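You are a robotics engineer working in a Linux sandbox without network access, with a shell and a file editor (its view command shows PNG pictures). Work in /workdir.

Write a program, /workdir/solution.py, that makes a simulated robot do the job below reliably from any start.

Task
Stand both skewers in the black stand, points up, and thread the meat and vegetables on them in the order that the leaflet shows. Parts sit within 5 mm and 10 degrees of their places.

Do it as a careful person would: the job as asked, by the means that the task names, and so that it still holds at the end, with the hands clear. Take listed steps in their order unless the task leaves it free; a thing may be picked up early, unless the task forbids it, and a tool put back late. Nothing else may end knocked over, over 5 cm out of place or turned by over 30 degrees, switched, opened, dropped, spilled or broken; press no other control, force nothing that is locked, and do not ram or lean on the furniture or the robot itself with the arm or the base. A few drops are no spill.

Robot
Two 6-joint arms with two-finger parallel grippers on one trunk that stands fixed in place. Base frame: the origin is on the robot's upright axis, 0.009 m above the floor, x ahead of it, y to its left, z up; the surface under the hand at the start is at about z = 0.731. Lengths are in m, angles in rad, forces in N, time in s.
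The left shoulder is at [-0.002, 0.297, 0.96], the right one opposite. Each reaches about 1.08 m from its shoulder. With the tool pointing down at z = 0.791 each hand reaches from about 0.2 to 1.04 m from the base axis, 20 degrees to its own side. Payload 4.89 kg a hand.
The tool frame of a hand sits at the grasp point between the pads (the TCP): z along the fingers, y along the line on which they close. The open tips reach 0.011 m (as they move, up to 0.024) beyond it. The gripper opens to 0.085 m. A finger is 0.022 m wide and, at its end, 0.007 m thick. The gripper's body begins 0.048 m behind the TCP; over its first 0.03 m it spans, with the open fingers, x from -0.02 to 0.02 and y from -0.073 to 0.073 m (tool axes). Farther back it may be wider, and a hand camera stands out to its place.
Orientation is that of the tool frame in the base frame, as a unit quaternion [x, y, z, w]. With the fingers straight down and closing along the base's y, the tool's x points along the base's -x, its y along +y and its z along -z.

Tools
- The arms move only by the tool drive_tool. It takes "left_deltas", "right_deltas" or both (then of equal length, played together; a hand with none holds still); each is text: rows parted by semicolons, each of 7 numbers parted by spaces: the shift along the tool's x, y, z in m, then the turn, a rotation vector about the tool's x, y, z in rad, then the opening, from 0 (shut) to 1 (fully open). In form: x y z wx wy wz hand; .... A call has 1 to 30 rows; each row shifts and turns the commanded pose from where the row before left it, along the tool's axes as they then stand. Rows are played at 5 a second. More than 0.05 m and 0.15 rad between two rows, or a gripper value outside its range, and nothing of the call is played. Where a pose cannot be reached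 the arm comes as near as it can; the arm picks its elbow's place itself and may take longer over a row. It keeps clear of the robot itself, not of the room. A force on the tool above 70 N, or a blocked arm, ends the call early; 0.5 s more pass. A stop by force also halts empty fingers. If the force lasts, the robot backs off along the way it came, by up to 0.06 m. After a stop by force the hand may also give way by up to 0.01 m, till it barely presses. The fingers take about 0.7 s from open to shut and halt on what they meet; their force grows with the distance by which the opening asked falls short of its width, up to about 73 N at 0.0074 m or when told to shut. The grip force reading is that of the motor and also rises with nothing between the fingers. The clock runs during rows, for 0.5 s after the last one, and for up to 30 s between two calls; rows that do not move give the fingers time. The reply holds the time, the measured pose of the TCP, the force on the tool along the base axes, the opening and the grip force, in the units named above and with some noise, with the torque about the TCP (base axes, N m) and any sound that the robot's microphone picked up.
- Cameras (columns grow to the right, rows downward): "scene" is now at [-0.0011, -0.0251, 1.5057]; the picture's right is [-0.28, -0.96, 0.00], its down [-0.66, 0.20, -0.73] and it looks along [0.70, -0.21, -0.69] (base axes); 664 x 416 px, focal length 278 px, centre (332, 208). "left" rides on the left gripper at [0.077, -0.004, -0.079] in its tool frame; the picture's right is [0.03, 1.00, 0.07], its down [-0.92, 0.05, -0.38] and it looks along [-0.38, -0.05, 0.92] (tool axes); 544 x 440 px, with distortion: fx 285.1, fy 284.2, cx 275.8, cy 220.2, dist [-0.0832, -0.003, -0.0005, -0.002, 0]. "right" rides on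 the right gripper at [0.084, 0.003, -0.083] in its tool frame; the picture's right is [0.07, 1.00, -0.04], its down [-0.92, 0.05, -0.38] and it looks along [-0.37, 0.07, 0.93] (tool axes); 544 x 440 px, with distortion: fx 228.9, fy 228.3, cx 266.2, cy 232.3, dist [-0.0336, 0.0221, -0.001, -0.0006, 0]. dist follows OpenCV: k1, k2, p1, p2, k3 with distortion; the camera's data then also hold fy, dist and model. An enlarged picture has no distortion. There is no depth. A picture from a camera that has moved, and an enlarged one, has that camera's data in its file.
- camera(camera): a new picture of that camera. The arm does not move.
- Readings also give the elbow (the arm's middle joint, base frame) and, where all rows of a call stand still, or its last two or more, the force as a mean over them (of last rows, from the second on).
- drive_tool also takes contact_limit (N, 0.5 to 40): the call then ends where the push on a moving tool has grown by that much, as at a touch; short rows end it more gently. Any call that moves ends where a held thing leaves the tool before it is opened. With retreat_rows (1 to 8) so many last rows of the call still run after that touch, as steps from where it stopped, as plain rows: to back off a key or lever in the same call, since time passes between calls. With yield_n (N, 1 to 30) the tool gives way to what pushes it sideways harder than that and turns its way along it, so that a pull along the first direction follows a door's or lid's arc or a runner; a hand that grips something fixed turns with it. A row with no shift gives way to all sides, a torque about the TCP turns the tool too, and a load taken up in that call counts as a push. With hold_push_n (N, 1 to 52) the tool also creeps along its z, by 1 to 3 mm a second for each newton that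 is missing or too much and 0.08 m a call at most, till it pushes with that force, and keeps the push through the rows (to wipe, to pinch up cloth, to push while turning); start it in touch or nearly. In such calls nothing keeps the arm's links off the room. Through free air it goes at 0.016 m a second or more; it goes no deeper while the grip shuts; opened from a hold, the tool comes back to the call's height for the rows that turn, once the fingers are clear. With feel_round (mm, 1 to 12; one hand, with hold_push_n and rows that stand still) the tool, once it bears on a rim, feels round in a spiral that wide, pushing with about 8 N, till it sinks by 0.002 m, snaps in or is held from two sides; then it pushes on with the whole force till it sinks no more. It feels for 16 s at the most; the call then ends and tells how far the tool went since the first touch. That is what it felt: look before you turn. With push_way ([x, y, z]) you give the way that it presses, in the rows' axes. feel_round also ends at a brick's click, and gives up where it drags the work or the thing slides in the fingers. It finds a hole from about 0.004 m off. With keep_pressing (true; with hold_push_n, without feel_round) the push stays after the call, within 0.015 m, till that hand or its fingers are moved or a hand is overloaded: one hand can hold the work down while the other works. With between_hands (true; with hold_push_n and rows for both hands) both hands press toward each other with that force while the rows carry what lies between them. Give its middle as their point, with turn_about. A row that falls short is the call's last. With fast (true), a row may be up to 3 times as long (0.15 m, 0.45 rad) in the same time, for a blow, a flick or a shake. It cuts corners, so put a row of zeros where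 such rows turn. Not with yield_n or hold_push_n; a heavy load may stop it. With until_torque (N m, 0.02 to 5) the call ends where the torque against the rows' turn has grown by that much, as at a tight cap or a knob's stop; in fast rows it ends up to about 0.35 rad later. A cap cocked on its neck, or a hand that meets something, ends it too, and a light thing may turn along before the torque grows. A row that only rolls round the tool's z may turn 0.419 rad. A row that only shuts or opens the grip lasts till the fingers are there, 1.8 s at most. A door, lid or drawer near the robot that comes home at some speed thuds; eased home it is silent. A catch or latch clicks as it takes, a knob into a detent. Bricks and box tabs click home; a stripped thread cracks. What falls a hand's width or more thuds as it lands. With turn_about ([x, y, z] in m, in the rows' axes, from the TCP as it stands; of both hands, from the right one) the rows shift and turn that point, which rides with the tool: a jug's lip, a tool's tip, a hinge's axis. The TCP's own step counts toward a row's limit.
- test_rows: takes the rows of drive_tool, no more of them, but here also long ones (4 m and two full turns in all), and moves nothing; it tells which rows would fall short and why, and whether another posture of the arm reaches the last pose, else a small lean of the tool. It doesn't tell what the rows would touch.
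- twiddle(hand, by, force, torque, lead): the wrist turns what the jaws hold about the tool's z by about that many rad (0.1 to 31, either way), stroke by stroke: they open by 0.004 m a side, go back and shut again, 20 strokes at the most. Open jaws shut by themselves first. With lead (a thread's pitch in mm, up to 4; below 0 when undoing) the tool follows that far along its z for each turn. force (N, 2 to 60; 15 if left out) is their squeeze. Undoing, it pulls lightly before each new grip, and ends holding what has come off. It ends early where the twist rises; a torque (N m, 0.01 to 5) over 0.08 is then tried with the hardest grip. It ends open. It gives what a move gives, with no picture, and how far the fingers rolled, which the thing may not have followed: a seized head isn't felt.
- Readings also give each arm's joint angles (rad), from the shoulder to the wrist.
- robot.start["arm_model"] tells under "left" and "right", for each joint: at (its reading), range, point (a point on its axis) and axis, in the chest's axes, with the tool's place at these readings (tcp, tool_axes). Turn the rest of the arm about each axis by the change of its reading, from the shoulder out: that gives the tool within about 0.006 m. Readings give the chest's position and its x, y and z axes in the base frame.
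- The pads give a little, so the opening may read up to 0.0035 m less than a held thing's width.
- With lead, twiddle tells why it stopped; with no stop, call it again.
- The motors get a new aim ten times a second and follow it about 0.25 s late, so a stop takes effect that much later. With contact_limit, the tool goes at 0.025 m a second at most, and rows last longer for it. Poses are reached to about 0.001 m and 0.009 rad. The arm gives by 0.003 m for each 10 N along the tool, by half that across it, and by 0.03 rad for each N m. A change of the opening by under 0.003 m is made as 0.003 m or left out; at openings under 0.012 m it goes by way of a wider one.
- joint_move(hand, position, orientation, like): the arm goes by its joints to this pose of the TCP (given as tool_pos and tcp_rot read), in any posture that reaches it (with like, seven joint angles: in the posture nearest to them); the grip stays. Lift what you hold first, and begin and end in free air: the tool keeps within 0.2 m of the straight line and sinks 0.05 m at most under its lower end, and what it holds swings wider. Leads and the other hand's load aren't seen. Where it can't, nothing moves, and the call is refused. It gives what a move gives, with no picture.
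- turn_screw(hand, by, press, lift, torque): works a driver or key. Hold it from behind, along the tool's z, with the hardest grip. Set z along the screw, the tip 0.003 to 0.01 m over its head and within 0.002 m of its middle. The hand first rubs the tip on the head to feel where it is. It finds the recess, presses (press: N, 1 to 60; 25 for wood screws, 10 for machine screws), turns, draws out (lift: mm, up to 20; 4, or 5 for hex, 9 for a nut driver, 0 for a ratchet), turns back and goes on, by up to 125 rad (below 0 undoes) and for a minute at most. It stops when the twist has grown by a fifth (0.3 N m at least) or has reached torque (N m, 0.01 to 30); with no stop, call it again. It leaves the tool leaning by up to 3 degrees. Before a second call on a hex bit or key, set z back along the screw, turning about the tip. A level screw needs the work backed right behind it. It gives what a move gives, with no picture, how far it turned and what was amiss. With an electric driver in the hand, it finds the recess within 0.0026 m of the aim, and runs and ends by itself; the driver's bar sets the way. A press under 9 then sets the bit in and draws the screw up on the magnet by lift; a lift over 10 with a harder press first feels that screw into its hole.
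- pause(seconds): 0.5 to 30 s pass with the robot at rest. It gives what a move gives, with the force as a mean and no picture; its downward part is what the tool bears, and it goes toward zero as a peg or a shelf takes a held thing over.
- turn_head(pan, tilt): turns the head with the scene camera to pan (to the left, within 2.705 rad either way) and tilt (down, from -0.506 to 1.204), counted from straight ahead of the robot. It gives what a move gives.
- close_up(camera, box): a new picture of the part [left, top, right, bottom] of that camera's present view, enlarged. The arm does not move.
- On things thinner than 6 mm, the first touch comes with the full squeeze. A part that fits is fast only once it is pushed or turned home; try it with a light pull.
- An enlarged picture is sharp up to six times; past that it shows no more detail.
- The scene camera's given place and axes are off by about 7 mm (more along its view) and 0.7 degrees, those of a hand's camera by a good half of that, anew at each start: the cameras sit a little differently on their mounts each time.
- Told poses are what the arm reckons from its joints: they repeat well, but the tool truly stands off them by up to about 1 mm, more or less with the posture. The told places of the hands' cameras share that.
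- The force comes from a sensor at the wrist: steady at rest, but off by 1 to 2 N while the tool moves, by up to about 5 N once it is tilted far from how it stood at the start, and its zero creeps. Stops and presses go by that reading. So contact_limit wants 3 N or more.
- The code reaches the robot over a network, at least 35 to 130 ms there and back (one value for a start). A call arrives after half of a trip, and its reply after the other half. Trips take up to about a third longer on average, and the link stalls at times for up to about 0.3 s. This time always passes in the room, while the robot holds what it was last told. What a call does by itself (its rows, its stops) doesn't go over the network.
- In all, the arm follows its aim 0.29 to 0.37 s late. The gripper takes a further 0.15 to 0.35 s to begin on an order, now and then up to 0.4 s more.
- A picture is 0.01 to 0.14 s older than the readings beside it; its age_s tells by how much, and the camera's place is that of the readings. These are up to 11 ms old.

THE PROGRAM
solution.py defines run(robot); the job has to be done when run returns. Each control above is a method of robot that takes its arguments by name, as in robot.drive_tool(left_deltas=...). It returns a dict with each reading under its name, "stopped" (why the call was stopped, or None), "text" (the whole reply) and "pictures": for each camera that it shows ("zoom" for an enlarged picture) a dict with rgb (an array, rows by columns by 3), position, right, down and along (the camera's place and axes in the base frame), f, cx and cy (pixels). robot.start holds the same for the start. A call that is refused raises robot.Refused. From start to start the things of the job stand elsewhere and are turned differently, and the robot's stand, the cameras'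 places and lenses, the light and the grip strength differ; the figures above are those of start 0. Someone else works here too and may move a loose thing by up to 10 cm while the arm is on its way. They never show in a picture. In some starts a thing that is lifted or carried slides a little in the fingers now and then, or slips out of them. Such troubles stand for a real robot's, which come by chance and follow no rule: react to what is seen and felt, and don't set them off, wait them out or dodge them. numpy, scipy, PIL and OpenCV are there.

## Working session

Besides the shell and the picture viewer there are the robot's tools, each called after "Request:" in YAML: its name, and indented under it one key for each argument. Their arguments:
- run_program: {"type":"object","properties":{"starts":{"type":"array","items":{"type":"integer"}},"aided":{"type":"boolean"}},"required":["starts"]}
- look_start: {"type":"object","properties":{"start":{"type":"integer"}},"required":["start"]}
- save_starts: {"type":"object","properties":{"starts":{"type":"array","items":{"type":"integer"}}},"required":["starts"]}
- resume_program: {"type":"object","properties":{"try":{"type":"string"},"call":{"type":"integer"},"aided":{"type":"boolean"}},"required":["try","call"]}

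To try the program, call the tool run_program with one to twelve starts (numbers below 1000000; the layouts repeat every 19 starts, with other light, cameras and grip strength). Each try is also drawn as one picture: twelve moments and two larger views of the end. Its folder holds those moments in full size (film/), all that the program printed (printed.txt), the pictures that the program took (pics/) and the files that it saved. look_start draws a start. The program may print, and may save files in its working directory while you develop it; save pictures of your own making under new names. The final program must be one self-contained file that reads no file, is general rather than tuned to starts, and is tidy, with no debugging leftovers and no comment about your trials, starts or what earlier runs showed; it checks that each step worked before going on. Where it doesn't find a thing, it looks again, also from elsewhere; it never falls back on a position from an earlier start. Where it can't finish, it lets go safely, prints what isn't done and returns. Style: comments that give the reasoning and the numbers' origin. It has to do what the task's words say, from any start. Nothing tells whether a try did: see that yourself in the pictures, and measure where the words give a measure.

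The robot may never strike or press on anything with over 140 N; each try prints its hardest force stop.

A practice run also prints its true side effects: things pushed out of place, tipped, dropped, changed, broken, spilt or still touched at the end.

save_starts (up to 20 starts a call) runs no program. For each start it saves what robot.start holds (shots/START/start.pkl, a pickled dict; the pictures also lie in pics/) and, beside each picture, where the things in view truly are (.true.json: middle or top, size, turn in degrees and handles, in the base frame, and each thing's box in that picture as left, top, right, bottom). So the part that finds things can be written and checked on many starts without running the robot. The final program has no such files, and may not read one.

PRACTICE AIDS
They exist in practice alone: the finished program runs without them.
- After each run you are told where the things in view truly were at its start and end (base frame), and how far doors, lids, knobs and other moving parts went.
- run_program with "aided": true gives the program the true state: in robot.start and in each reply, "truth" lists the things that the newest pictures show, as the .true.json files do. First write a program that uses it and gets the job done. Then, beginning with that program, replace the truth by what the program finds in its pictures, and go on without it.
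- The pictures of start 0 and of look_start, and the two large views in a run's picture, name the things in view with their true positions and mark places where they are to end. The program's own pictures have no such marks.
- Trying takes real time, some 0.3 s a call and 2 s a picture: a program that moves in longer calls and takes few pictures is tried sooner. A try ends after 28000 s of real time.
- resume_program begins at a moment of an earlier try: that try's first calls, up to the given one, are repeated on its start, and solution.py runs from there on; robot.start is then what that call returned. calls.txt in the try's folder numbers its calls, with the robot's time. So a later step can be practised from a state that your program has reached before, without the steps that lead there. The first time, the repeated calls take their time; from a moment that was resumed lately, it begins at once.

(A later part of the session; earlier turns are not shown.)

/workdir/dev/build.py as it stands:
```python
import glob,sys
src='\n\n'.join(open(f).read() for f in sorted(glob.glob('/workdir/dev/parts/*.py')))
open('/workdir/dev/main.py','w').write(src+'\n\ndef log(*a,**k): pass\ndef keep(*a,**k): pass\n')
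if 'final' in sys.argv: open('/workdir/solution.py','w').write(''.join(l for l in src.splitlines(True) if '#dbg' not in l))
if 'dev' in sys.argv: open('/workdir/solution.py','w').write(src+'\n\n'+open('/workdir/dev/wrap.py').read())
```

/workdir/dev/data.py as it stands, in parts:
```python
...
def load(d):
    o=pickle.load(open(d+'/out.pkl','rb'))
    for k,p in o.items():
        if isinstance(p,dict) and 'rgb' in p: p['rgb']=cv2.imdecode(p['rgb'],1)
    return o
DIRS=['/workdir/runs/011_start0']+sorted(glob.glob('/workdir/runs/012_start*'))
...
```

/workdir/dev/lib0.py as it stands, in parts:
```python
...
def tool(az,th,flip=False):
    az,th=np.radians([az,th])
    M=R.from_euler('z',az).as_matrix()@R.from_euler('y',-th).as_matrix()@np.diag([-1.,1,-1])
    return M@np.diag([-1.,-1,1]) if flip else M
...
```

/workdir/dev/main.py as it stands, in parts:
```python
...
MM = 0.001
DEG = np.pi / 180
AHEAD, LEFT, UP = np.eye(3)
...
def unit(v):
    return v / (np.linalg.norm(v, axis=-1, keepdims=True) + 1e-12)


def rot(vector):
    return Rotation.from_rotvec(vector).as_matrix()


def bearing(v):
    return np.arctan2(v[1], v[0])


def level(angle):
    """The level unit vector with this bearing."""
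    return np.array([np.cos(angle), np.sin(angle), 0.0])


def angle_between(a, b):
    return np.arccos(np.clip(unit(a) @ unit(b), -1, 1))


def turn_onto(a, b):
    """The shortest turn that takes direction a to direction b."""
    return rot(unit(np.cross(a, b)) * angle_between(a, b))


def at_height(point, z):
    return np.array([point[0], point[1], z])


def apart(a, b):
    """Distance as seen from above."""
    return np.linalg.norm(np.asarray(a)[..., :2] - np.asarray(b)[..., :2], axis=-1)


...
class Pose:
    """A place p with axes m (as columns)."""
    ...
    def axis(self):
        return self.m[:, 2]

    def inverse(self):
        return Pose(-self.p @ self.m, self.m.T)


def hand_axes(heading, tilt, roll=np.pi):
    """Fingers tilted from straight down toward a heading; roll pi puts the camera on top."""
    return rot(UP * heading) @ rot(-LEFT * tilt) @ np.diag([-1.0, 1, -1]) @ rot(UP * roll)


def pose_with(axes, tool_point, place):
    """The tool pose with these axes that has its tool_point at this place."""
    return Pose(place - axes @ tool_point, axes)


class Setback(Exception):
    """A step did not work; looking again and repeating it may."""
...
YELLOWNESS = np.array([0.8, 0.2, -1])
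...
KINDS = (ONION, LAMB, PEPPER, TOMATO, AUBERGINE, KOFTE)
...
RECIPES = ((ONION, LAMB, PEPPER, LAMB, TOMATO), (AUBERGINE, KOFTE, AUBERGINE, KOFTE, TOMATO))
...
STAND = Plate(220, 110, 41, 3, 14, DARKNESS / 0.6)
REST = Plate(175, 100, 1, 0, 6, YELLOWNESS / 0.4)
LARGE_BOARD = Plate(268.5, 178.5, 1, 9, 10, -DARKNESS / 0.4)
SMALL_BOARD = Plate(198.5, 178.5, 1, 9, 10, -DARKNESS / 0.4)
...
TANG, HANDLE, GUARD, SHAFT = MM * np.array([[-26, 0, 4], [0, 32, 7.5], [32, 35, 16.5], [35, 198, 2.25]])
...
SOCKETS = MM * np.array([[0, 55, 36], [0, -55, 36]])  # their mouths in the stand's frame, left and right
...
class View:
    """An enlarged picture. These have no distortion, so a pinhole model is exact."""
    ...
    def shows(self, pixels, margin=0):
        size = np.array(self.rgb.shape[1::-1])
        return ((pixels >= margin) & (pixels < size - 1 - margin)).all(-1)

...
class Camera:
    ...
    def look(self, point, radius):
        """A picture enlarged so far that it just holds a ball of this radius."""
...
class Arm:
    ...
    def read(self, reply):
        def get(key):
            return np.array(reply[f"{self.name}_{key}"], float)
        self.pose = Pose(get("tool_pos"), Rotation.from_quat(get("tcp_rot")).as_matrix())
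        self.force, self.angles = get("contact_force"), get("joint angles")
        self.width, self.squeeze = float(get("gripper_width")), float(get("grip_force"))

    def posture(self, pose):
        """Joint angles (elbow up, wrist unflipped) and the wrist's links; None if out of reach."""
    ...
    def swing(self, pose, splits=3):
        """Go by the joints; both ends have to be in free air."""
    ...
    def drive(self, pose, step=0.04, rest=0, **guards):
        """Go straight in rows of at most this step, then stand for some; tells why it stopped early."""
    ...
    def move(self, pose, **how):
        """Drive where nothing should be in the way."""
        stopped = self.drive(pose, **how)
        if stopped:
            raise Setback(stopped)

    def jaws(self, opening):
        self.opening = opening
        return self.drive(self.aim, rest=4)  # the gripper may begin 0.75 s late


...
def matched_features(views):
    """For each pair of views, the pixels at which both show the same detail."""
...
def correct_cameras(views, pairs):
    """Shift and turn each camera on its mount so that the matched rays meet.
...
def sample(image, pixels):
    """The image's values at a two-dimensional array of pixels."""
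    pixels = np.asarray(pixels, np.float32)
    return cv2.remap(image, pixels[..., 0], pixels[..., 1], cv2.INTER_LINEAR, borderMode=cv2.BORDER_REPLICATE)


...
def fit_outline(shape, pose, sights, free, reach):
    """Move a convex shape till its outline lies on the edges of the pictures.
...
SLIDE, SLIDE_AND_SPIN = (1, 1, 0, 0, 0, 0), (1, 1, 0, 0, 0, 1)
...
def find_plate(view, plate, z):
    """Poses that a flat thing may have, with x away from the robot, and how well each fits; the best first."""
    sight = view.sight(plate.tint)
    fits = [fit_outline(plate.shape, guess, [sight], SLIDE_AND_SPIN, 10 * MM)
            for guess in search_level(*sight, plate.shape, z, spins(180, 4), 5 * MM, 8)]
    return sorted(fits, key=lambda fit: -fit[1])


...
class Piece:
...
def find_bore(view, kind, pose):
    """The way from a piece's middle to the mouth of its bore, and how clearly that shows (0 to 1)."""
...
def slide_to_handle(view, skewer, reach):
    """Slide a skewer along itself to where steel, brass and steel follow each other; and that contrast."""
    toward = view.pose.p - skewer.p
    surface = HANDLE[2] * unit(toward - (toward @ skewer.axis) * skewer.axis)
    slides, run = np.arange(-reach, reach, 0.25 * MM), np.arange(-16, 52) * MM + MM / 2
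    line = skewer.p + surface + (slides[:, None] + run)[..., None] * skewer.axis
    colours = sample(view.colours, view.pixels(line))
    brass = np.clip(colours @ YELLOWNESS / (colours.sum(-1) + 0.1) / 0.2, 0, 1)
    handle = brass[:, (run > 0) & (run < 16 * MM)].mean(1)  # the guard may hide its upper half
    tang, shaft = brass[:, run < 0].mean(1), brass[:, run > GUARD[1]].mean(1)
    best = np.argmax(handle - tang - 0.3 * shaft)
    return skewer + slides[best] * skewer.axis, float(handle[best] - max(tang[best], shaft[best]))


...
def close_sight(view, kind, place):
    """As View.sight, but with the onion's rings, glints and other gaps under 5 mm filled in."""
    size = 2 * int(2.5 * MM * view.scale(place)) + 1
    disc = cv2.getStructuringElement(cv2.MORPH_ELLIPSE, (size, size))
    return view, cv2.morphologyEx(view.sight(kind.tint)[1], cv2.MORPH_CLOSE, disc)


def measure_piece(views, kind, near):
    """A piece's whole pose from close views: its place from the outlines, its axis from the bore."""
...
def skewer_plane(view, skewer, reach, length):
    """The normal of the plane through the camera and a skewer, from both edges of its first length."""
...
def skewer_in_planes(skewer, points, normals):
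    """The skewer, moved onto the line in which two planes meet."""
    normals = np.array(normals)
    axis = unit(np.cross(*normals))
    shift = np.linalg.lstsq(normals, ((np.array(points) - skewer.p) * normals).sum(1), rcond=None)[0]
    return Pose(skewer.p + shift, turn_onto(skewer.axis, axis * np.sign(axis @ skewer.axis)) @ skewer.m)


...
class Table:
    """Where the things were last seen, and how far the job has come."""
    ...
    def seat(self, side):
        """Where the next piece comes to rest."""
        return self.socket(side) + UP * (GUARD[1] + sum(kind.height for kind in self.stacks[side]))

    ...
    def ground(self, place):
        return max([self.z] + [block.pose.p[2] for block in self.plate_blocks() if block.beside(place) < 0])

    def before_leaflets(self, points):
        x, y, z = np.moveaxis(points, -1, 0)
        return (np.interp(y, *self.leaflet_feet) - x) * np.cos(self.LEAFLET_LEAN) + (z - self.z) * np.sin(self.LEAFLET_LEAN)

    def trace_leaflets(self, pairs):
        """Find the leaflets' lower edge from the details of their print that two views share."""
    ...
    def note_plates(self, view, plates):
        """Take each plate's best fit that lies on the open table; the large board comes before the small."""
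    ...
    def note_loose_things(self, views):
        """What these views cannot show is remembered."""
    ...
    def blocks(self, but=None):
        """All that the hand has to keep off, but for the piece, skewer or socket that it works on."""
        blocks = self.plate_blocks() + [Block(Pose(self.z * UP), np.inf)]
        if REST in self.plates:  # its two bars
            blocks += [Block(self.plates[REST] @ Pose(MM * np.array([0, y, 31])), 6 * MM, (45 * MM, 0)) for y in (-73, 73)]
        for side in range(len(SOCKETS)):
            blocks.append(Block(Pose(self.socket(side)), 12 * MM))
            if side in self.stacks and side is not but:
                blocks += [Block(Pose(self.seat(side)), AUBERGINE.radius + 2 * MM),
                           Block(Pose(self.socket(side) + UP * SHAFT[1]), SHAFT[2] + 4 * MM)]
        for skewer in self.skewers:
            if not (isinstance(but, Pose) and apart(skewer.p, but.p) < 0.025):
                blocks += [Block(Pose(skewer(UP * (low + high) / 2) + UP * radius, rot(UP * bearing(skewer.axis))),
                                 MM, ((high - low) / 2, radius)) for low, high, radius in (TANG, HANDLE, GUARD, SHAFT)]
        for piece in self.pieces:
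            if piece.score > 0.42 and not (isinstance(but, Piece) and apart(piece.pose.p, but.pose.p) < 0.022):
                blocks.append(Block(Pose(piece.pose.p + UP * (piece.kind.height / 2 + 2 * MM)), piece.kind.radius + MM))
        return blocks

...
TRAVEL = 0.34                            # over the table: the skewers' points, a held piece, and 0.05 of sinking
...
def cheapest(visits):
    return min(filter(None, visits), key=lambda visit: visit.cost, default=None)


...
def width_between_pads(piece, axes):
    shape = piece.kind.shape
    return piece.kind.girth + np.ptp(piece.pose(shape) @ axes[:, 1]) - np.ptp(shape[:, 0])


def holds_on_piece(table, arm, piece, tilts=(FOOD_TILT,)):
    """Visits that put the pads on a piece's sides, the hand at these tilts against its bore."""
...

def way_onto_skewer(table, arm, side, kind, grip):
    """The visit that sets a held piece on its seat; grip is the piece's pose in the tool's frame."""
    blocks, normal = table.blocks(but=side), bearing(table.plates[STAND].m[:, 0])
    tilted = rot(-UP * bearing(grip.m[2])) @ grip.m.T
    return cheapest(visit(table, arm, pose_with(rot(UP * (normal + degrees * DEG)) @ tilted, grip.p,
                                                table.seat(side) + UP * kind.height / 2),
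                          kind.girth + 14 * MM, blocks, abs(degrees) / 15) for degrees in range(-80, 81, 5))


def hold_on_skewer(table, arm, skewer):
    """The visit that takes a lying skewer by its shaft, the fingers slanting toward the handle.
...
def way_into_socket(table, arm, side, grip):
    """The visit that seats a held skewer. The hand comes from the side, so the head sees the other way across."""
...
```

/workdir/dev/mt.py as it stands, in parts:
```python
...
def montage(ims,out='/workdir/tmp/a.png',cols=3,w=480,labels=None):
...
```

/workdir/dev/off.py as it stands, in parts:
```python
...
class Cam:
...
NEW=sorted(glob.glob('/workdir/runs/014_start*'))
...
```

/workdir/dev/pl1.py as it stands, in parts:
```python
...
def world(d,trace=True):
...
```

View /workdir/tmp/a.png

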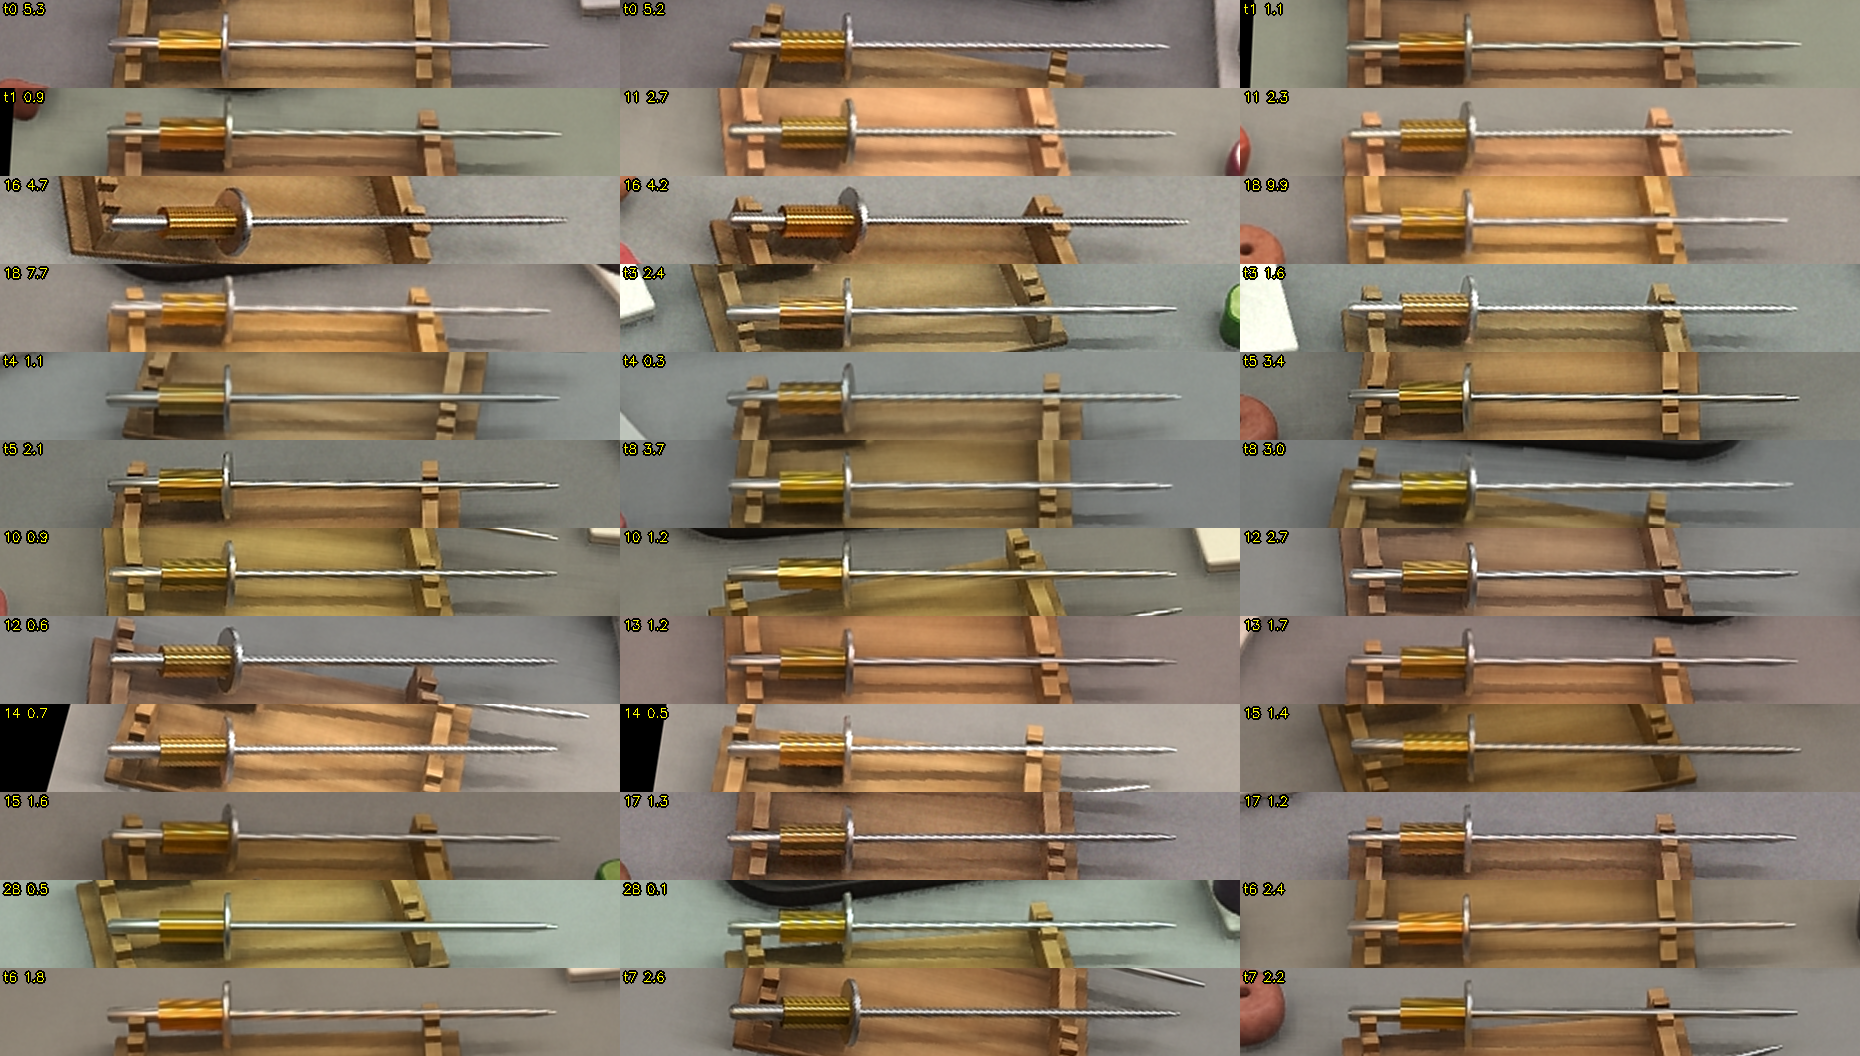

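```bash
cd /workdir/dev; python - <<'E'
p='parts/50_find.py'; s=open(p).read()
a=s.index('    slides, run = np.arange(-reach'); b=s.index('    best = np.argmax(handle - tang')
s=s[:a]+'''    slides, run = np.arange(-reach, reach, 0.25 * MM), np.arange(-16, 163) * MM + MM / 2
    pixels = view.pixels(skewer.p + surface + (slides[:, None] + run)[..., None] * skewer.axis)
    colours = sample(view.colours, pixels)
    brass = np.clip(colours @ YELLOWNESS / (colours.sum(-1) + 0.1) / 0.2, 0, 1) * view.shows(pixels)
    handle = brass[:, (run > 0) & (run < 16 * MM)].mean(1)  # the guard may hide its upper half
    tang = brass[:, run < 0].mean(1)
    shaft = brass[:, run > GUARD[1]].reshape(len(slides), -1, 16).mean(2).max(1)  # its yellowest 16 mm
'''+s[b:]
open(p,'w').write(s)
E
cat > parts/80_cook.py <<'E'
# ---------------------------------------------------------------- doing the job

# The views for setting a hand's camera right. They see the same place with different parts of the
# picture and rolled both ways, which tells a shift of the camera from a turn. In degrees: heading,
# tilt and roll of the line of sight, how far the camera is turned from it, and then the distance.
SETTING_VIEWS = ((-30, 55, 0, 30, 20, 0.7), (0, 40, -70, -30, 20, 0.38), (0, 40, -70, 30, -25, 0.38),
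                 (-30, 40, -140, -30, 20, 0.45), (30, 25, -140, -30, -25, 0.38), (30, 55, 0, -30, 20, 0.7),
                 (0, 40, 70, 30, 20, 0.38), (0, 40, 70, -30, -25, 0.38), (-30, 25, 140, 30, -25, 0.38))
CAMERA_PITCH = 22 * DEG
GENTLE_GRIP = 3.0  # N; ten times a piece's weight, and half of what dents the pepper
TRIES = 6


class Cook:
    def __init__(self, robot):
        self.robot = robot
        self.arms = [Arm(robot, "right"), Arm(robot, "left")]
        self.head = Camera(robot, "scene")
        self.table = Table()
        self.mistaken = []  # kinds and places at which a close look found something else

    # ---- looking about

    def park(self, arm):
        """Up, and out of the head's view and the other arm's way."""
        if arm.aim.p[2] < self.table.z + TRAVEL - 0.01:
            arm.move(Pose(at_height(arm.aim.p, self.table.z + TRAVEL), arm.aim.m))
        home = Pose(np.array([0.4, 0.55, 1.1] if arm.side > 0 else [0.32, -0.8, 1.1]), hand_axes(0, 0, 0))
        if apart(arm.aim.p, home.p) > 0.01:
            arm.swing(home)

    def locate_stand(self, view):
        stand, fit = next(iter(find_plate(view, STAND, self.table.z)), (None, 0))
        log('stand', fit)  #dbg
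        if fit < 0.4:
            raise Setback("the stand is not in sight")
        self.table.plates[STAND] = stand

    def stand_as_seen(self, view):
        """The stand's pose by one view; taken with things in the same view, that camera's error cancels."""
        stand, fit = fit_outline(STAND.shape, self.table.plates[STAND], [view.sight(STAND.tint)], SLIDE_AND_SPIN, 8 * MM)
        log('stand by', view.camera.name, fit, (stand.p - self.table.plates[STAND].p) / MM)  #dbg
        if fit < 0.3:
            raise Setback("the stand is not where it was")
        return stand

    def setting_views(self, arm):
        target = self.table.plates[STAND].p + [0.15, 0.12 * arm.side, 0.09]  # between stand and leaflets
        for heading, tilt, roll, aside, down, distance in SETTING_VIEWS:
            sight = hand_axes(bearing(target - arm.base) - arm.side * heading * DEG, tilt * DEG, -arm.side * roll * DEG)
            axes = sight @ rot(AHEAD * arm.side * aside * DEG) @ rot(LEFT * (CAMERA_PITCH + down * DEG))
            pose = pose_with(axes, arm.camera.mount.p, target - distance * sight[:, 2])
            if arm.posture(pose):
                arm.swing(pose)
                arm.move(pose)  # so that it stands quite still
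                yield arm.camera.look(target, 0.2)
        self.park(arm)

    def get_ready(self):
        """Set the cameras right, and measure the table's height and where the leaflets stand."""
        table = self.table
        for arm in self.arms:
            self.park(arm)
        self.robot.turn_head(pan=-0.2, tilt=0.75)
        self.locate_stand(self.head.look([0.8, -0.2, table.z], 1))
        stand = table.plates[STAND]
        views = [self.head.look(stand.p - 0.08 * AHEAD, 0.2), self.head.look(stand.p + [0.17, 0, 0.13], 0.28)]
        hand_views = [view for arm in self.arms for view in self.setting_views(arm)]
        pairs = matched_features(views + hand_views)
        correct_cameras(views + hand_views, pairs)
        self.locate_stand(views[0])
        sights = [view.sight(STAND.tint) for view in hand_views]
        table.plates[STAND], fit = fit_outline(STAND.shape, table.plates[STAND], sights, (1, 1, 1, 0, 0, 1), 25 * MM)
        table.z = table.plates[STAND].p[2]
        log('ready', fit, table.plates[STAND].p, len(pairs), [c.error.p / MM for c in (self.head, *(a.camera for a in self.arms))], truth=('stand', table.plates[STAND].p + UP * 0.018))  #dbg
        table.trace_leaflets(pairs)

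    def survey(self):
        """Look over the whole table, since things may have been moved."""
        table = self.table
        for arm in self.arms:
            self.park(arm)
        wide = self.head.look([0.8, -0.2, table.z], 0.38)
        parts = [self.head.look([0.8, y, table.z], 0.2) for y in (0.25, -0.2, -0.65)]
        self.locate_stand(wide)
        table.note_plates(wide, (REST, LARGE_BOARD, SMALL_BOARD))
        table.note_loose_things(parts)
        keep('survey', wide=wide, parts=parts, table=table)  #dbg

    # ---- reaching down and letting go

    def lower(self, arm, pose, step=2 * MM):
        """Go on till the hand is there or touches; tells how far short it ended."""
        arm.drive(pose, step=step, contact_limit=4)
        return np.linalg.norm(arm.aim.p - pose.p)

    def let_go(self, arm, way):
        """Open, draw the fingers back from the shaft, and rise to the gate."""
        arm.jaws(way.opening)
        back = -15 * MM * arm.aim.axis
        arm.move(arm.aim + back, step=8 * MM)
        arm.move(Pose(way.gate.p + back, arm.aim.m))

    # ---- skewers

    def stand_skewer(self, side):
        table = self.table
        plans = []
        for skewer, arm in itertools.product(table.skewers, self.arms):
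            hold = hold_on_skewer(table, arm, skewer)
            way = hold and way_into_socket(table, arm, side, hold.pose.inverse() @ skewer)
            if way:
                plans.append((hold.cost + way.cost, skewer, hold))
        if not plans:
            raise Setback("no skewer can be taken")
        _, skewer, hold = min(plans, key=lambda plan: plan[0])
        self.insert(hold.arm, side, self.take_skewer(hold, skewer))

    def take_skewer(self, hold, skewer):
        """Pick it up; gives its pose in the tool's frame."""
        arm = hold.arm
        across = unit(np.cross(skewer.axis, UP))
        arm.swing(hold.gate + 0.22 * across * np.sign(across @ (arm.base - skewer.p)))
        arm.jaws(hold.opening)
        views = [arm.camera.look(skewer(UP * 0.06), 0.11)]
        arm.move(hold.gate)
        arm.move(hold.pose + 0.07 * UP, rest=1)
        views.append(arm.camera.look(skewer(UP * 0.04), 0.085))
        normals, fits = zip(*(skewer_plane(view, skewer, 12 * MM, 0.12) for view in views))
        keep('take_skewer', views=views, skewer=skewer)  #dbg
        skewer = skewer_in_planes(skewer, [view.pose.p for view in views], normals)
        skewer, contrast = slide_to_handle(views[1], skewer, 12 * MM)
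        log('skewer', fits, contrast, skewer.axis, truth=('steel', skewer(UP * 0.086)))  #dbg
        hold = hold_on_skewer(self.table, arm, skewer)
        if contrast < 0.3 or not hold:
            raise Setback("the skewer is not where it was")
        arm.move(hold.pose + 25 * MM * UP)
        short = self.lower(arm, hold.pose, 4 * MM)
        if short > 4 * MM:
            raise Setback("the fingers met something beside the skewer")
        arm.jaws(0)
        log('shut', short, arm.width, arm.squeeze, arm.force)  #dbg
        grip = arm.pose.inverse() @ skewer
        self.check_shaft(arm)
        arm.move(arm.aim + 0.04 * UP, step=0.01)
        arm.move(hold.gate + 0.06 * UP)
        return grip

    def check_shaft(self, arm):
        if not 2.5 * MM < arm.width < 6.5 * MM:
            raise Setback("the skewer is not in the hand")

    def insert(self, arm, side, grip):
        table = self.table
        way = way_into_socket(table, arm, side, grip)
        if not way:
            raise Setback("the socket is out of reach")
        hover = UP * (12 * MM - TANG[0])
        arm.swing(way.gate)
        arm.move(way.pose + hover, rest=2)
        self.check_shaft(arm)
        near = arm.camera.look(table.plates[STAND].p, 0.13)
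        table.plates[STAND] = self.stand_as_seen(near)
        socket = table.socket(side)
        # The pads keep the shaft in the hand's middle plane; the head sees where it is in that plane.
        view = self.head.look(table.plates[STAND].p + 0.1 * UP, 0.14)
        error = self.stand_as_seen(view)(SOCKETS[side]) - socket
        normal, fit = skewer_plane(view, arm.pose @ grip + error, 8 * MM, 0.19)
        held = skewer_in_planes(arm.pose @ grip, [arm.pose.p, view.pose.p - error], [arm.pose.m[:, 1], normal])
        keep('insert', near=near, view=view, held=held, guess=arm.pose @ grip, stand=table.plates[STAND], side=side, tool=arm.pose)  #dbg
        log('held', fit, (held.p - arm.pose(grip.p)) / MM, held.axis, truth=('steel', held(UP * 0.086)))  #dbg
        seated = pose_with(turn_onto(held.axis, UP) @ arm.aim.m, arm.aim.inverse()(held.p), socket)
        arm.move(seated + UP * (4 * MM - TANG[0]), rest=1)
        self.lower(arm, seated + -5 * MM * UP)
        depth = (arm.pose.p - seated.p)[2]
        log('inserted', depth / MM, arm.force)  #dbg
        if abs(depth) > 4 * MM:
            raise Setback("the skewer did not go into its socket")
        self.let_go(arm, way)
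        table.stacks[side] = []

    # ---- food

    def plan_for(self, piece, side):
        """The best hold from which a piece can go straight onto this skewer."""
        holds = []
        for arm in self.arms:
            hold = cheapest(holds_on_piece(self.table, arm, piece))
            way = hold and way_onto_skewer(self.table, arm, side, piece.kind, upright_grip(hold.pose, piece.pose))
            if way:
                hold.cost += way.cost
                holds.append(hold)
        return cheapest(holds)

    def thread_next(self, side):
        kind = RECIPES[side][len(self.table.stacks[side])]
        guesses = [piece for piece in self.table.pieces if piece.kind is kind]
        if not guesses:
            raise Setback(f"no {kind.name} is in sight")
        guess = max(guesses, key=lambda piece: piece.score - 0.3 * sum(
            wrong is kind and apart(place, piece.pose.p) < 0.02 for wrong, place in self.mistaken))
        piece = self.inspect(guess, side)
        hold = self.plan_for(piece, side)
        if not hold:
            raise Setback(f"the {kind.name} cannot be taken")
        self.thread(hold.arm, side, kind, self.take_piece(hold, piece))

    def inspect(self, guess, side):
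        """Measure a piece from two places above it."""
        kind, place = guess.kind, guess.pose.p
        hold = self.plan_for(guess, side)
        if not hold:
            raise Setback(f"the {kind.name} cannot be taken")
        arm = hold.arm
        arm.swing(hold.gate + -0.16 * level(bearing(hold.gate.axis)))
        arm.jaws(0.075)
        views = [arm.camera.look(place, 0.06)]
        arm.swing(hold.gate)
        arm.move(hold.gate)
        views.append(arm.camera.look(place, 0.06))
        piece = measure_piece(views, kind, place)
        keep('inspect', views=views, guess=guess, piece=piece)  #dbg
        log('inspect', kind.name, guess.score, piece.score, piece.pose.axis, truth=(kind.name, piece.pose.p))  #dbg
        if piece.score < 0.5:
            self.mistaken.append((kind, place))
            raise Setback(f"no {kind.name} is where one seemed to be")
        return self.table.settled(piece)

    def pinch(self, arm, width):
        """Close on soft food. The jaws take no step under 3 mm, so each try begins from farther out."""
        opening = width - 0.3 * MM
        while opening > width - 8 * MM:
            arm.jaws(opening)
            log('pinch', (opening - width) / MM, (arm.width - width) / MM, arm.squeeze)  #dbg
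            if arm.squeeze >= GENTLE_GRIP:
                return
            arm.jaws(opening + 4 * MM)
            opening -= min((GENTLE_GRIP + 0.8 - arm.squeeze) / 3.5, 0.9) * MM  # about 3.5 N a millimetre
        raise Setback("the fingers closed on nothing")

    def take_piece(self, hold, piece):
        """Pick it up; gives its pose in the tool's frame."""
        arm, kind = hold.arm, piece.kind
        for other in self.arms:
            if other is not arm:
                self.park(other)
        arm.swing(hold.gate)
        arm.opening = hold.opening
        arm.move(hold.pose + 0.05 * UP, rest=1)
        view = arm.camera.look(piece.pose.p, 0.045)
        pose, fit = fit_outline(kind.shape, piece.pose, [close_sight(view, kind, piece.pose.p)], SLIDE, 6 * MM)
        log('last look', arm.name, hold.cost, bearing(hold.pose.axis) / DEG, fit, (pose.p - piece.pose.p) / MM, truth=(kind.name, pose.p))  #dbg
        if fit < 0.35:
            raise Setback(f"the {kind.name} is not where it was")
        target = hold.pose + (pose.p - piece.pose.p)
        down = unit(np.cross(np.cross(UP, target.m[:, 1]), target.m[:, 1]))  # as nearly as the pads' plane allows
        arm.move(target + -0.04 * down)
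        if self.lower(arm, target, 3 * MM) > 3 * MM:
            raise Setback(f"the fingers met something beside the {kind.name}")
        self.pinch(arm, width_between_pads(piece, target.m))
        grip = upright_grip(arm.pose, pose)
        grip.p[1] = 0  # the pads have pushed it into the middle
        keep('taken', before=view, view=arm.camera.look(arm.pose(grip.p), 0.04), tool=arm.pose, grip=grip, kind=kind.name)  #dbg
        arm.move(arm.aim + 0.04 * UP, step=0.01)
        arm.move(hold.gate)
        return grip

    def thread(self, arm, side, kind, grip):
        table = self.table
        way = way_onto_skewer(table, arm, side, kind, grip)
        if not way:
            raise Setback("the skewer is out of reach")
        aside = way.gate + 0.15 * unit(at_height(arm.base - way.gate.p, 0))
        arm.swing(aside)
        arm.move(aside)
        far = arm.camera.look(table.plates[STAND].p, 0.14)
        table.plates[STAND] = self.stand_as_seen(far)
        point = table.socket(side) + UP * SHAFT[1]
        arm.swing(way.gate)
        arm.move(pose_with(way.pose.m, grip.p, point + UP * (kind.height / 2 + 15 * MM)), rest=2)
        held = arm.pose @ grip
        view = arm.camera.look(held.p, 0.04)
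        keep('hover', far=far, view=view, tool=arm.pose, grip=grip, kind=kind.name, point=point)  #dbg
        mouth, clear = find_bore(view, kind, held)
        shift = at_height((mouth - held.axis) * (kind.height / 2 - 1.5 * MM), 0)
        log('in hand', clear, shift / MM, arm.squeeze, truth=(kind.name, held.p + shift))  #dbg
        if clear < 0.4 or arm.squeeze < 1:
            raise Setback(f"the {kind.name} is not in the hand")
        seated = arm.aim + (table.seat(side) + UP * kind.height / 2 - held.p - shift)
        rise = point - table.seat(side)
        arm.move(seated + (rise + 6 * MM * UP), rest=1)
        if self.lower(arm, seated + (rise - kind.height * UP)) > 0:
            log('missed', (arm.pose.p - seated.p - rise) / MM, arm.force)  #dbg
            raise Setback(f"the point missed the {kind.name}'s bore")
        if not self.lower(arm, seated + 7 * MM * UP, 5 * MM):
            self.lower(arm, seated + -6 * MM * UP, MM)
        log('seated', (arm.pose.p - seated.p) / MM, arm.force, arm.squeeze)  #dbg
        self.let_go(arm, way)
        table.stacks[side].append(kind)

    def work(self):
        self.get_ready()
        steps = [(self.stand_skewer, side) for side in (0, 1)] + [(self.thread_next, side) for _ in range(5) for side in (0, 1)]
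        for step, side in steps:
            self.survey()
            step(side)
        self.survey()


def run(robot):
    Cook(robot).work()
E
python - <<'E'
p='parts/70_plan.py'; s=open(p).read()
s=s.replace('''def way_onto_skewer(''','''def upright_grip(tool, piece):
    """A piece's pose in the tool's frame, its z taken as the end of the bore that is nearer the camera."""
    grip = tool.inverse() @ piece
    return grip if grip.axis[2] < 0 else Pose(grip.p, grip.m @ rot(AHEAD * np.pi))


def way_onto_skewer(''')
open(p,'w').write(s)
p='parts/60_table.py'; s=open(p).read()
s=s.replace('''    def before_leaflets(''','''    def settled(self, piece):
        """A measured piece made to lie exactly on its surface, which is known better than it was seen."""
        kind, pose = piece.kind, piece.pose
        if angle_between(pose.axis, UP) < 9 * DEG:  # on a board's edge a piece leans by twice that or more
            pose = Pose(pose.p, turn_onto(pose.axis, UP) @ pose.m)
        foot = pose(kind.shape)[:, 2].min()
        drop = min((foot - self.ground(pose.p + kind.radius * level(angle)) for angle in np.arange(8) * np.pi / 4), key=abs)
        return Piece(kind, pose + -drop * UP if abs(drop) < 7 * MM else pose, piece.score)

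    def before_leaflets(''')
s=s.replace("side is not but","side != but")
open(p,'w').write(s)
E
cat > wrap.py <<'E'
# ======== dev wrapper
import pickle, time, traceback
np.set_printoptions(precision=3, suppress=True, linewidth=200)
_S = dict(t=0, truth=[], kept=[])
def _fmt(v):
    if isinstance(v, (float, np.floating)): return '%.3g' % v
    if isinstance(v, np.ndarray): return str(v.round(1 if np.abs(v).max() > 1.5 else 3))
    if isinstance(v, (list, tuple)): return '(' + ' '.join(map(_fmt, v)) + ')'
    return str(v)
def log(*a, truth=None):
    s = ''
    if truth:
        c = [t for t in _S['truth'] if truth[0] in t['name']]
        if c:
            t = min(c, key=lambda t: np.linalg.norm(truth[1] - t['centre'])); s = '| err %s tilt %s' % (((truth[1] - t['centre']) / MM).round(1), t.get('tilt'))
    print('%6.1f' % _S['t'], *map(_fmt, a), s)
def _plain(v):
    if isinstance(v, View): return dict(_='view', rgb=cv2.imencode('.png', v.rgb)[1], p=v.pose.p, m=v.pose.m, f=v.f, c=v.centre, cam=v.camera.name, truth=getattr(v, 'truth', None))
    if isinstance(v, Pose): return dict(_='pose', p=v.p.copy(), m=v.m.copy())
    if isinstance(v, Piece): return dict(_='piece', kind=v.kind.name, pose=_plain(v.pose), score=v.score)
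    if isinstance(v, Table): return dict(_='table', z=v.z, plates=[_plain(v.plates.get(p)) for p in (STAND, REST, LARGE_BOARD, SMALL_BOARD)], feet=v.leaflet_feet, skewers=_plain(v.skewers), pieces=_plain(v.pieces), stacks={k: len(s) for k, s in v.stacks.items()})
    if isinstance(v, (list, tuple)): return [_plain(x) for x in v]
    return v
def keep(tag, **k): _S['kept'].append(dict(tag=tag, t=_S['t'], **{n: _plain(v) for n, v in k.items()}))
_init = View.__init__
def _init2(self, *a): _init(self, *a); self.truth = _S['truth']
View.__init__ = _init2
_run = run
def run(robot):
    class Spy:
        start = robot.start; Refused = robot.Refused
        def __getattr__(s, name):
            def call(**k):
                r = getattr(robot, name)(**k)
                _S['t'] = r.get('time_s', _S['t'])
                if name in ('close_up', 'camera'): _S['truth'] = r.get('truth') or []
                extra = [l[:130] for l in r['text'].split('\n') if l and not l.startswith(('left_', 'right_', 'chest', 'head', 'time')) and 'changed by as much' not in l]
                if extra and name != 'close_up': log('   >', name, *extra)
                return r
            return call
    t0 = time.time()
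    try: _run(Spy())
    except Exception: print(traceback.format_exc()[-700:])
    log('end; real', time.time() - t0, 'cpu', time.process_time())
    pickle.dump(_S['kept'], open('kept.pkl', 'wb'))
E
cat > kp.py <<'E'
from off import *
def back(v):
    if isinstance(v,list): return [back(x) for x in v]
    if not isinstance(v,dict) or '_' not in v: return v
    k=v['_']
    if k=='pose': return Pose(v['p'],v['m'])
    if k=='piece': return Piece(KN[v['kind']],back(v['pose']),v['score'])
    if k=='view':
        m=v['m']; w=View(Cam(v['cam']),dict(rgb=cv2.imdecode(v['rgb'],1),position=v['p'],right=m[:,0],down=m[:,1],along=m[:,2],f=v['f'],cx=v['c'][0]+.5,cy=v['c'][1]+.5)); w.truth=v['truth']; return w
    if k=='table':
        t=Table(); t.z=v['z']; t.plates={p:back(x) for p,x in zip((STAND,REST,LARGE_BOARD,SMALL_BOARD),v['plates']) if x}; t.leaflet_feet=v['feet']; t.skewers=back(v['skewers']); t.pieces=back(v['pieces']); t.stacks={s:list(RECIPES[s][:n]) for s,n in v['stacks'].items()}; return t
KN={k.name:k for k in KINDS}
class R(dict):
    def __getattr__(s,k): s[k]=back(s[k]); return s[k]
def kept(pat,tag=None):
    for d in sorted(glob.glob('/workdir/runs/'+pat+'/kept.pkl')):
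        for r in pickle.load(open(d,'rb')):
            if tag is None or r['tag'] in tag.split(): yield R(r,run=d.split('/')[-2])
E
python build.py dev; python - <<'E'
from pl1 import *
import main
for d in DIRS+NEW:
    L=[]; main.log=lambda *a:L.append(a[1:])
    V,T,t=world(d,False); print(d[-2:],[round(a,2) for a,b,c in L],end='; ')
E
```

```text
t0 [0.9, 0.72, 0.56]; t1 [0.84, 0.82]; 11 [0.77, 0.66]; 16 [0.72, 0.56]; 18 [0.87, 0.81]; t3 [0.9, 0.49, 0.38]; t4 [0.83, 0.81]; t5 [0.84, 0.74]; t8 [0.88, 0.85]; 10 [1.0, 0.67, 0.47]; 12 [0.95, 0.71]; 13 [0.96, 0.93]; 14 [1.0, 0.98]; 15 [0.77, 0.43]; 17 [0.97, 0.89]; 28 [0.95, 0.95, 0.25]; t6 [0.86, 0.84]; t7 [0.83, 0.67]; 
```

Request:
run_program:
  starts: [0]
  aided: true

```text
start 0: the program ran to its end; ended at 106 s after 73 calls; force stops 0; side effects: none; picture: runs/015_start0/film.png
truly, at the start (base frame, m): skewer stand middle [0.874, -0.188, 0.749], turned -102.0 degrees; steel skewer middle [0.685, -0.169, 0.758], turned 172.0 degrees; steel skewer middle [0.748, -0.177, 0.758], turned -176.0 degrees; red onion round middle [0.916, -0.496, 0.739], turned 24.0 degrees; lamb cube middle [0.781, 0.137, 0.745], turned -162.0 degrees; green pepper chunk middle [0.722, -0.564, 0.751], turned -19.0 degrees; lamb cube middle [0.681, -0.01, 0.745], turned 63.0 degrees; small tomato middle [0.927, -0.652, 0.747], turned -102.0 degrees; aubergine round middle [0.695, -0.513, 0.754], turned -8.0 degrees; kofte ball middle [0.828, -0.004, 0.753], turned 148.0 degrees; aubergine round middle [0.757, -0.352, 0.754], turned 172.0 degrees; kofte ball middle [0.932, -0.028, 0.749], turned -121.0 degrees; small tomato middle [0.919, -0.581, 0.747], turned 91.0 degrees; vegetable board middle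 [0.765, -0.457, 0.736], turned -99.0 degrees; skewer rest middle [0.719, -0.152, 0.746], turned -103.0 degrees
truly, at the end (base frame, m): skewer stand middle [0.874, -0.188, 0.749], turned -102.0 degrees; steel skewer middle [0.685, -0.169, 0.758], turned 172.0 degrees; steel skewer middle [0.748, -0.177, 0.758], turned -176.0 degrees; red onion round middle [0.916, -0.496, 0.739], turned 24.0 degrees; lamb cube middle [0.781, 0.137, 0.745], turned -162.0 degrees; green pepper chunk middle [0.722, -0.564, 0.751], turned -19.0 degrees; lamb cube middle [0.681, -0.01, 0.745], turned 63.0 degrees; small tomato middle [0.927, -0.652, 0.747], turned -102.0 degrees; aubergine round middle [0.695, -0.513, 0.754], turned -8.0 degrees; kofte ball middle [0.828, -0.004, 0.753], turned 148.0 degrees; aubergine round middle [0.757, -0.352, 0.754], turned 172.0 degrees; kofte ball middle [0.932, -0.028, 0.749], turned -121.0 degrees; small tomato middle [0.919, -0.581, 0.747], turned 91.0 degrees; skewer rest middle [0.719, -0.152, 0.746], turned -103.0 degrees; meat board middle [0.906, 0.083, 0.736], turned -92.0 degrees; vegetable board middle [0.765, -0.457, 0.736], turned -99.0 degrees
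t joints allow a turn about the tool's z of: [0.175, -5.76] 
  33.8    > drive_tool right joints allow a turn about the tool's z of: [3.84, -2.094] 
  36.9    > drive_tool right joints allow a turn about the tool's z of: [2.618, -3.491] 
  40.0    > drive_tool right joints allow a turn about the tool's z of: [1.92, -4.014] 
  43.9    > drive_tool right joints allow a turn about the tool's z of: [0.0, -5.934] 
  53.1    > drive_tool left joints allow a turn about the tool's z of: [3.316, -2.618] 
  56.3    > drive_tool left joints allow a turn about the tool's z of: [1.92, -4.014] 
  59.3    > drive_tool left joints allow a turn about the tool's z of: [1.571, -4.363] 
  65.6    > drive_tool left joints allow a turn about the tool's z of: [3.84, -2.094] 
  71.0    > drive_tool left joints allow a turn about the tool's z of: [5.934, -0.175] 
  76.7    > drive_tool left joints allow a turn about the tool's z of: [2.269, -3.665] 
  79.9    > drive_tool left joints allow a turn about the tool's z of: [3.491, -2.443] 
  83.0    > drive_tool left joints allow a turn about the tool's z of: [4.014, -1.92] 
  86.8    > drive_tool left joints allow a turn about the tool's z of: [5.934, 0.0] 
  91.8 stand 0.938 
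  91.8 ready 0.495 [ 0.874 -0.188  0.731] 151 ([-0.3 -2.7 -3.3] [-1.2  2.5  4.7] [ 0.6 -1.6 -5.4]) | err [-0.4 -0.   0.1] tilt 0
  91.8 stand 0.92 
  91.8 skewer seen 0.877 [ 0.751 -0.091  0.758] [-0.017 -1.     0.   ] 
  91.8 skewer seen 0.806 [ 0.706 -0.086  0.758] [-0.225 -0.974  0.   ] 
 102.0    > drive_tool right joints allow a turn about the tool's z of: [1.571, -4.538] 
 103.9    > drive_tool right joints allow a turn about the tool's z of: [1.571, -4.538] 
 105.9    > drive_tool right joints allow a turn about the tool's z of: [1.571, -4.538] 
 105.9 skewer (0.248 0.243) 0.244 [-0.027 -0.999  0.03 ] | err [ 3.   4.1 -5.1] tilt 90
Traceback (most recent call last):
  File "solution.py", line 1280, in run
    try: _run(Spy())
         ~~~~^^^^^^^
  File "solution.py", line 1236, in run
    Cook(robot).work()
    ~~~~~~~~~~~~~~~~^^
  File "solution.py", line 1231, in work
    step(side)
    ~~~~^^^^^^
  File "solution.py", line 1042, in stand_skewer
    self.insert(hold.arm, side, self.take_skewer(hold, skewer))
                                ~~~~~~~~~~~~~~~~^^^^^^^^^^^^^^
  File "solution.py", line 1061, in take_skewer
    raise Setback("the skewer is not where it was")
<run_path>.Setback: the skewer is not where it was

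 105.9 end; real 74.4 cpu 5.66
```

```bash
cd /workdir/dev; sed -i "s/'left_', 'right_', 'chest'/'left', 'right', 'chest'/" wrap.py; python - <<'E'
from kp import *
for r in kept('015*','take_skewer'):
    ims=[]
    for v in r.views:
        im=B(v).copy()
        for p in v.pixels(r.skewer(np.linspace(-.026,.198,15)[:,None]*UP)): cv2.circle(im,tuple(int(x) for x in p),1,(255,255,0),-1)
        ims.append(im)
    montage(ims,cols=2,w=800)
E
```

```text
(no output)
```

View /workdir/tmp/a.png

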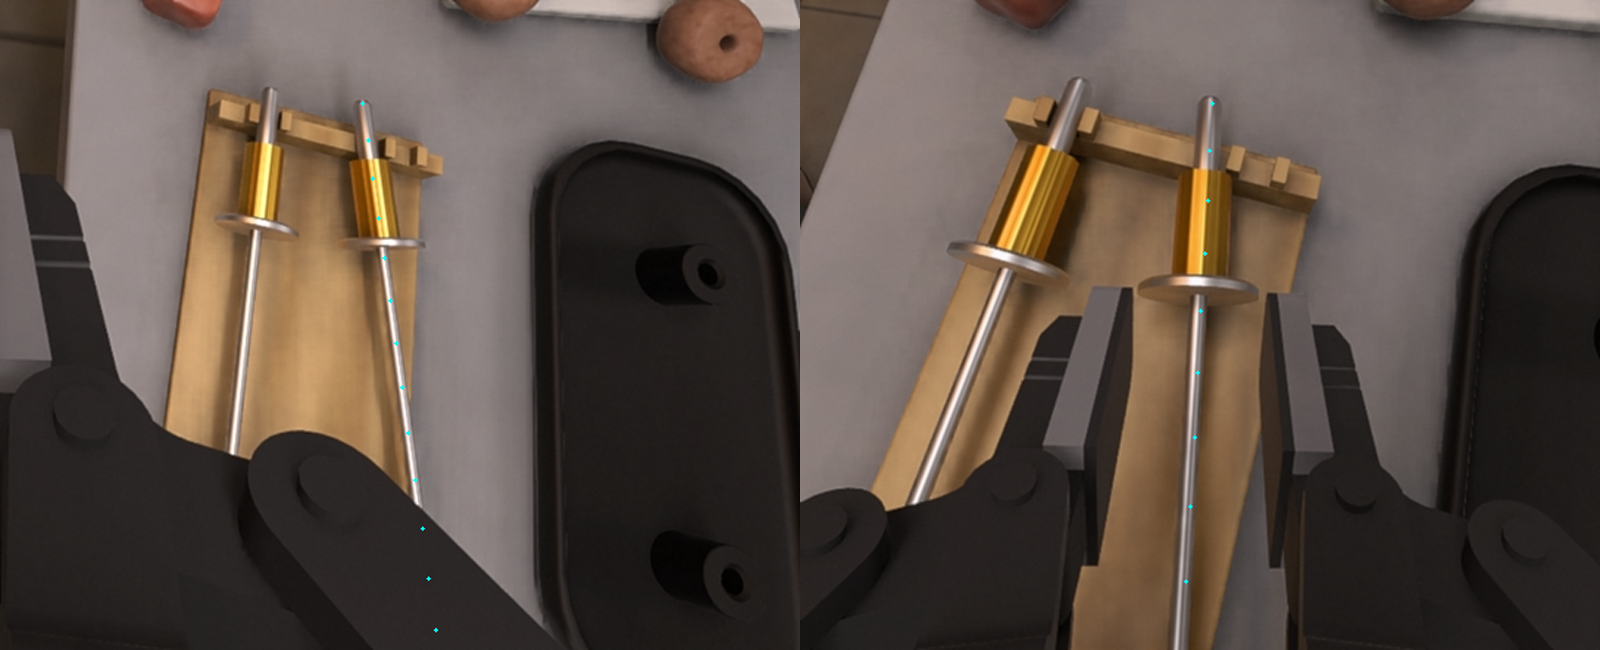

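```bash
cd /workdir/dev; cat > sk3.py <<'E'
from kp import *
for r in kept('015*','take_skewer'):
    ims=[]; skewer=r.skewer
    for view in r.views:
        reach=.012; length=.12
        parts = [(z, radius) for low, high, radius in (TANG, HANDLE, SHAFT) for z in np.arange(low + 5 * MM, min(high - 3 * MM, length), 2 * MM)]
        run, radii = np.array(parts).T
        aside = unit(np.cross(skewer.axis, view.pose.p - skewer.p)); cell = 0.25 * MM; half = int((reach + 10 * MM) / cell)
        strip = sample(view.colours, view.pixels(skewer(run[:, None] * UP)[:, None]+ (np.arange(-half, half + 1) * cell)[:, None] * aside))
        edges = np.linalg.norm(np.gradient(cv2.GaussianBlur(strip, (7, 1), 1.2), axis=1), axis=-1); edges = edges / (edges + 0.04)
        both = np.array([np.roll(row, shift) * np.roll(row, -shift) for row, shift in zip(edges, np.rint(radii / cell).astype(int))]) ** 0.5
        ims+=[np.uint8(np.clip(strip[...,::-1]*128,0,255)),np.uint8(edges*255),np.uint8(both*255)]
        n,q=skewer_plane(view,skewer,reach,length); print((skewer(run[[0,-1],None]*UP)-view.pose.p)@n*1000,q)
    montage([cv2.resize(i,(600,400),interpolation=cv2.INTER_NEAREST) for i in ims],cols=3,w=600)
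E
python sk3.py
```

```text
[-1.87 -1.12] 0.2478519082069397
[2.12 0.86] 0.2427240014076233
```

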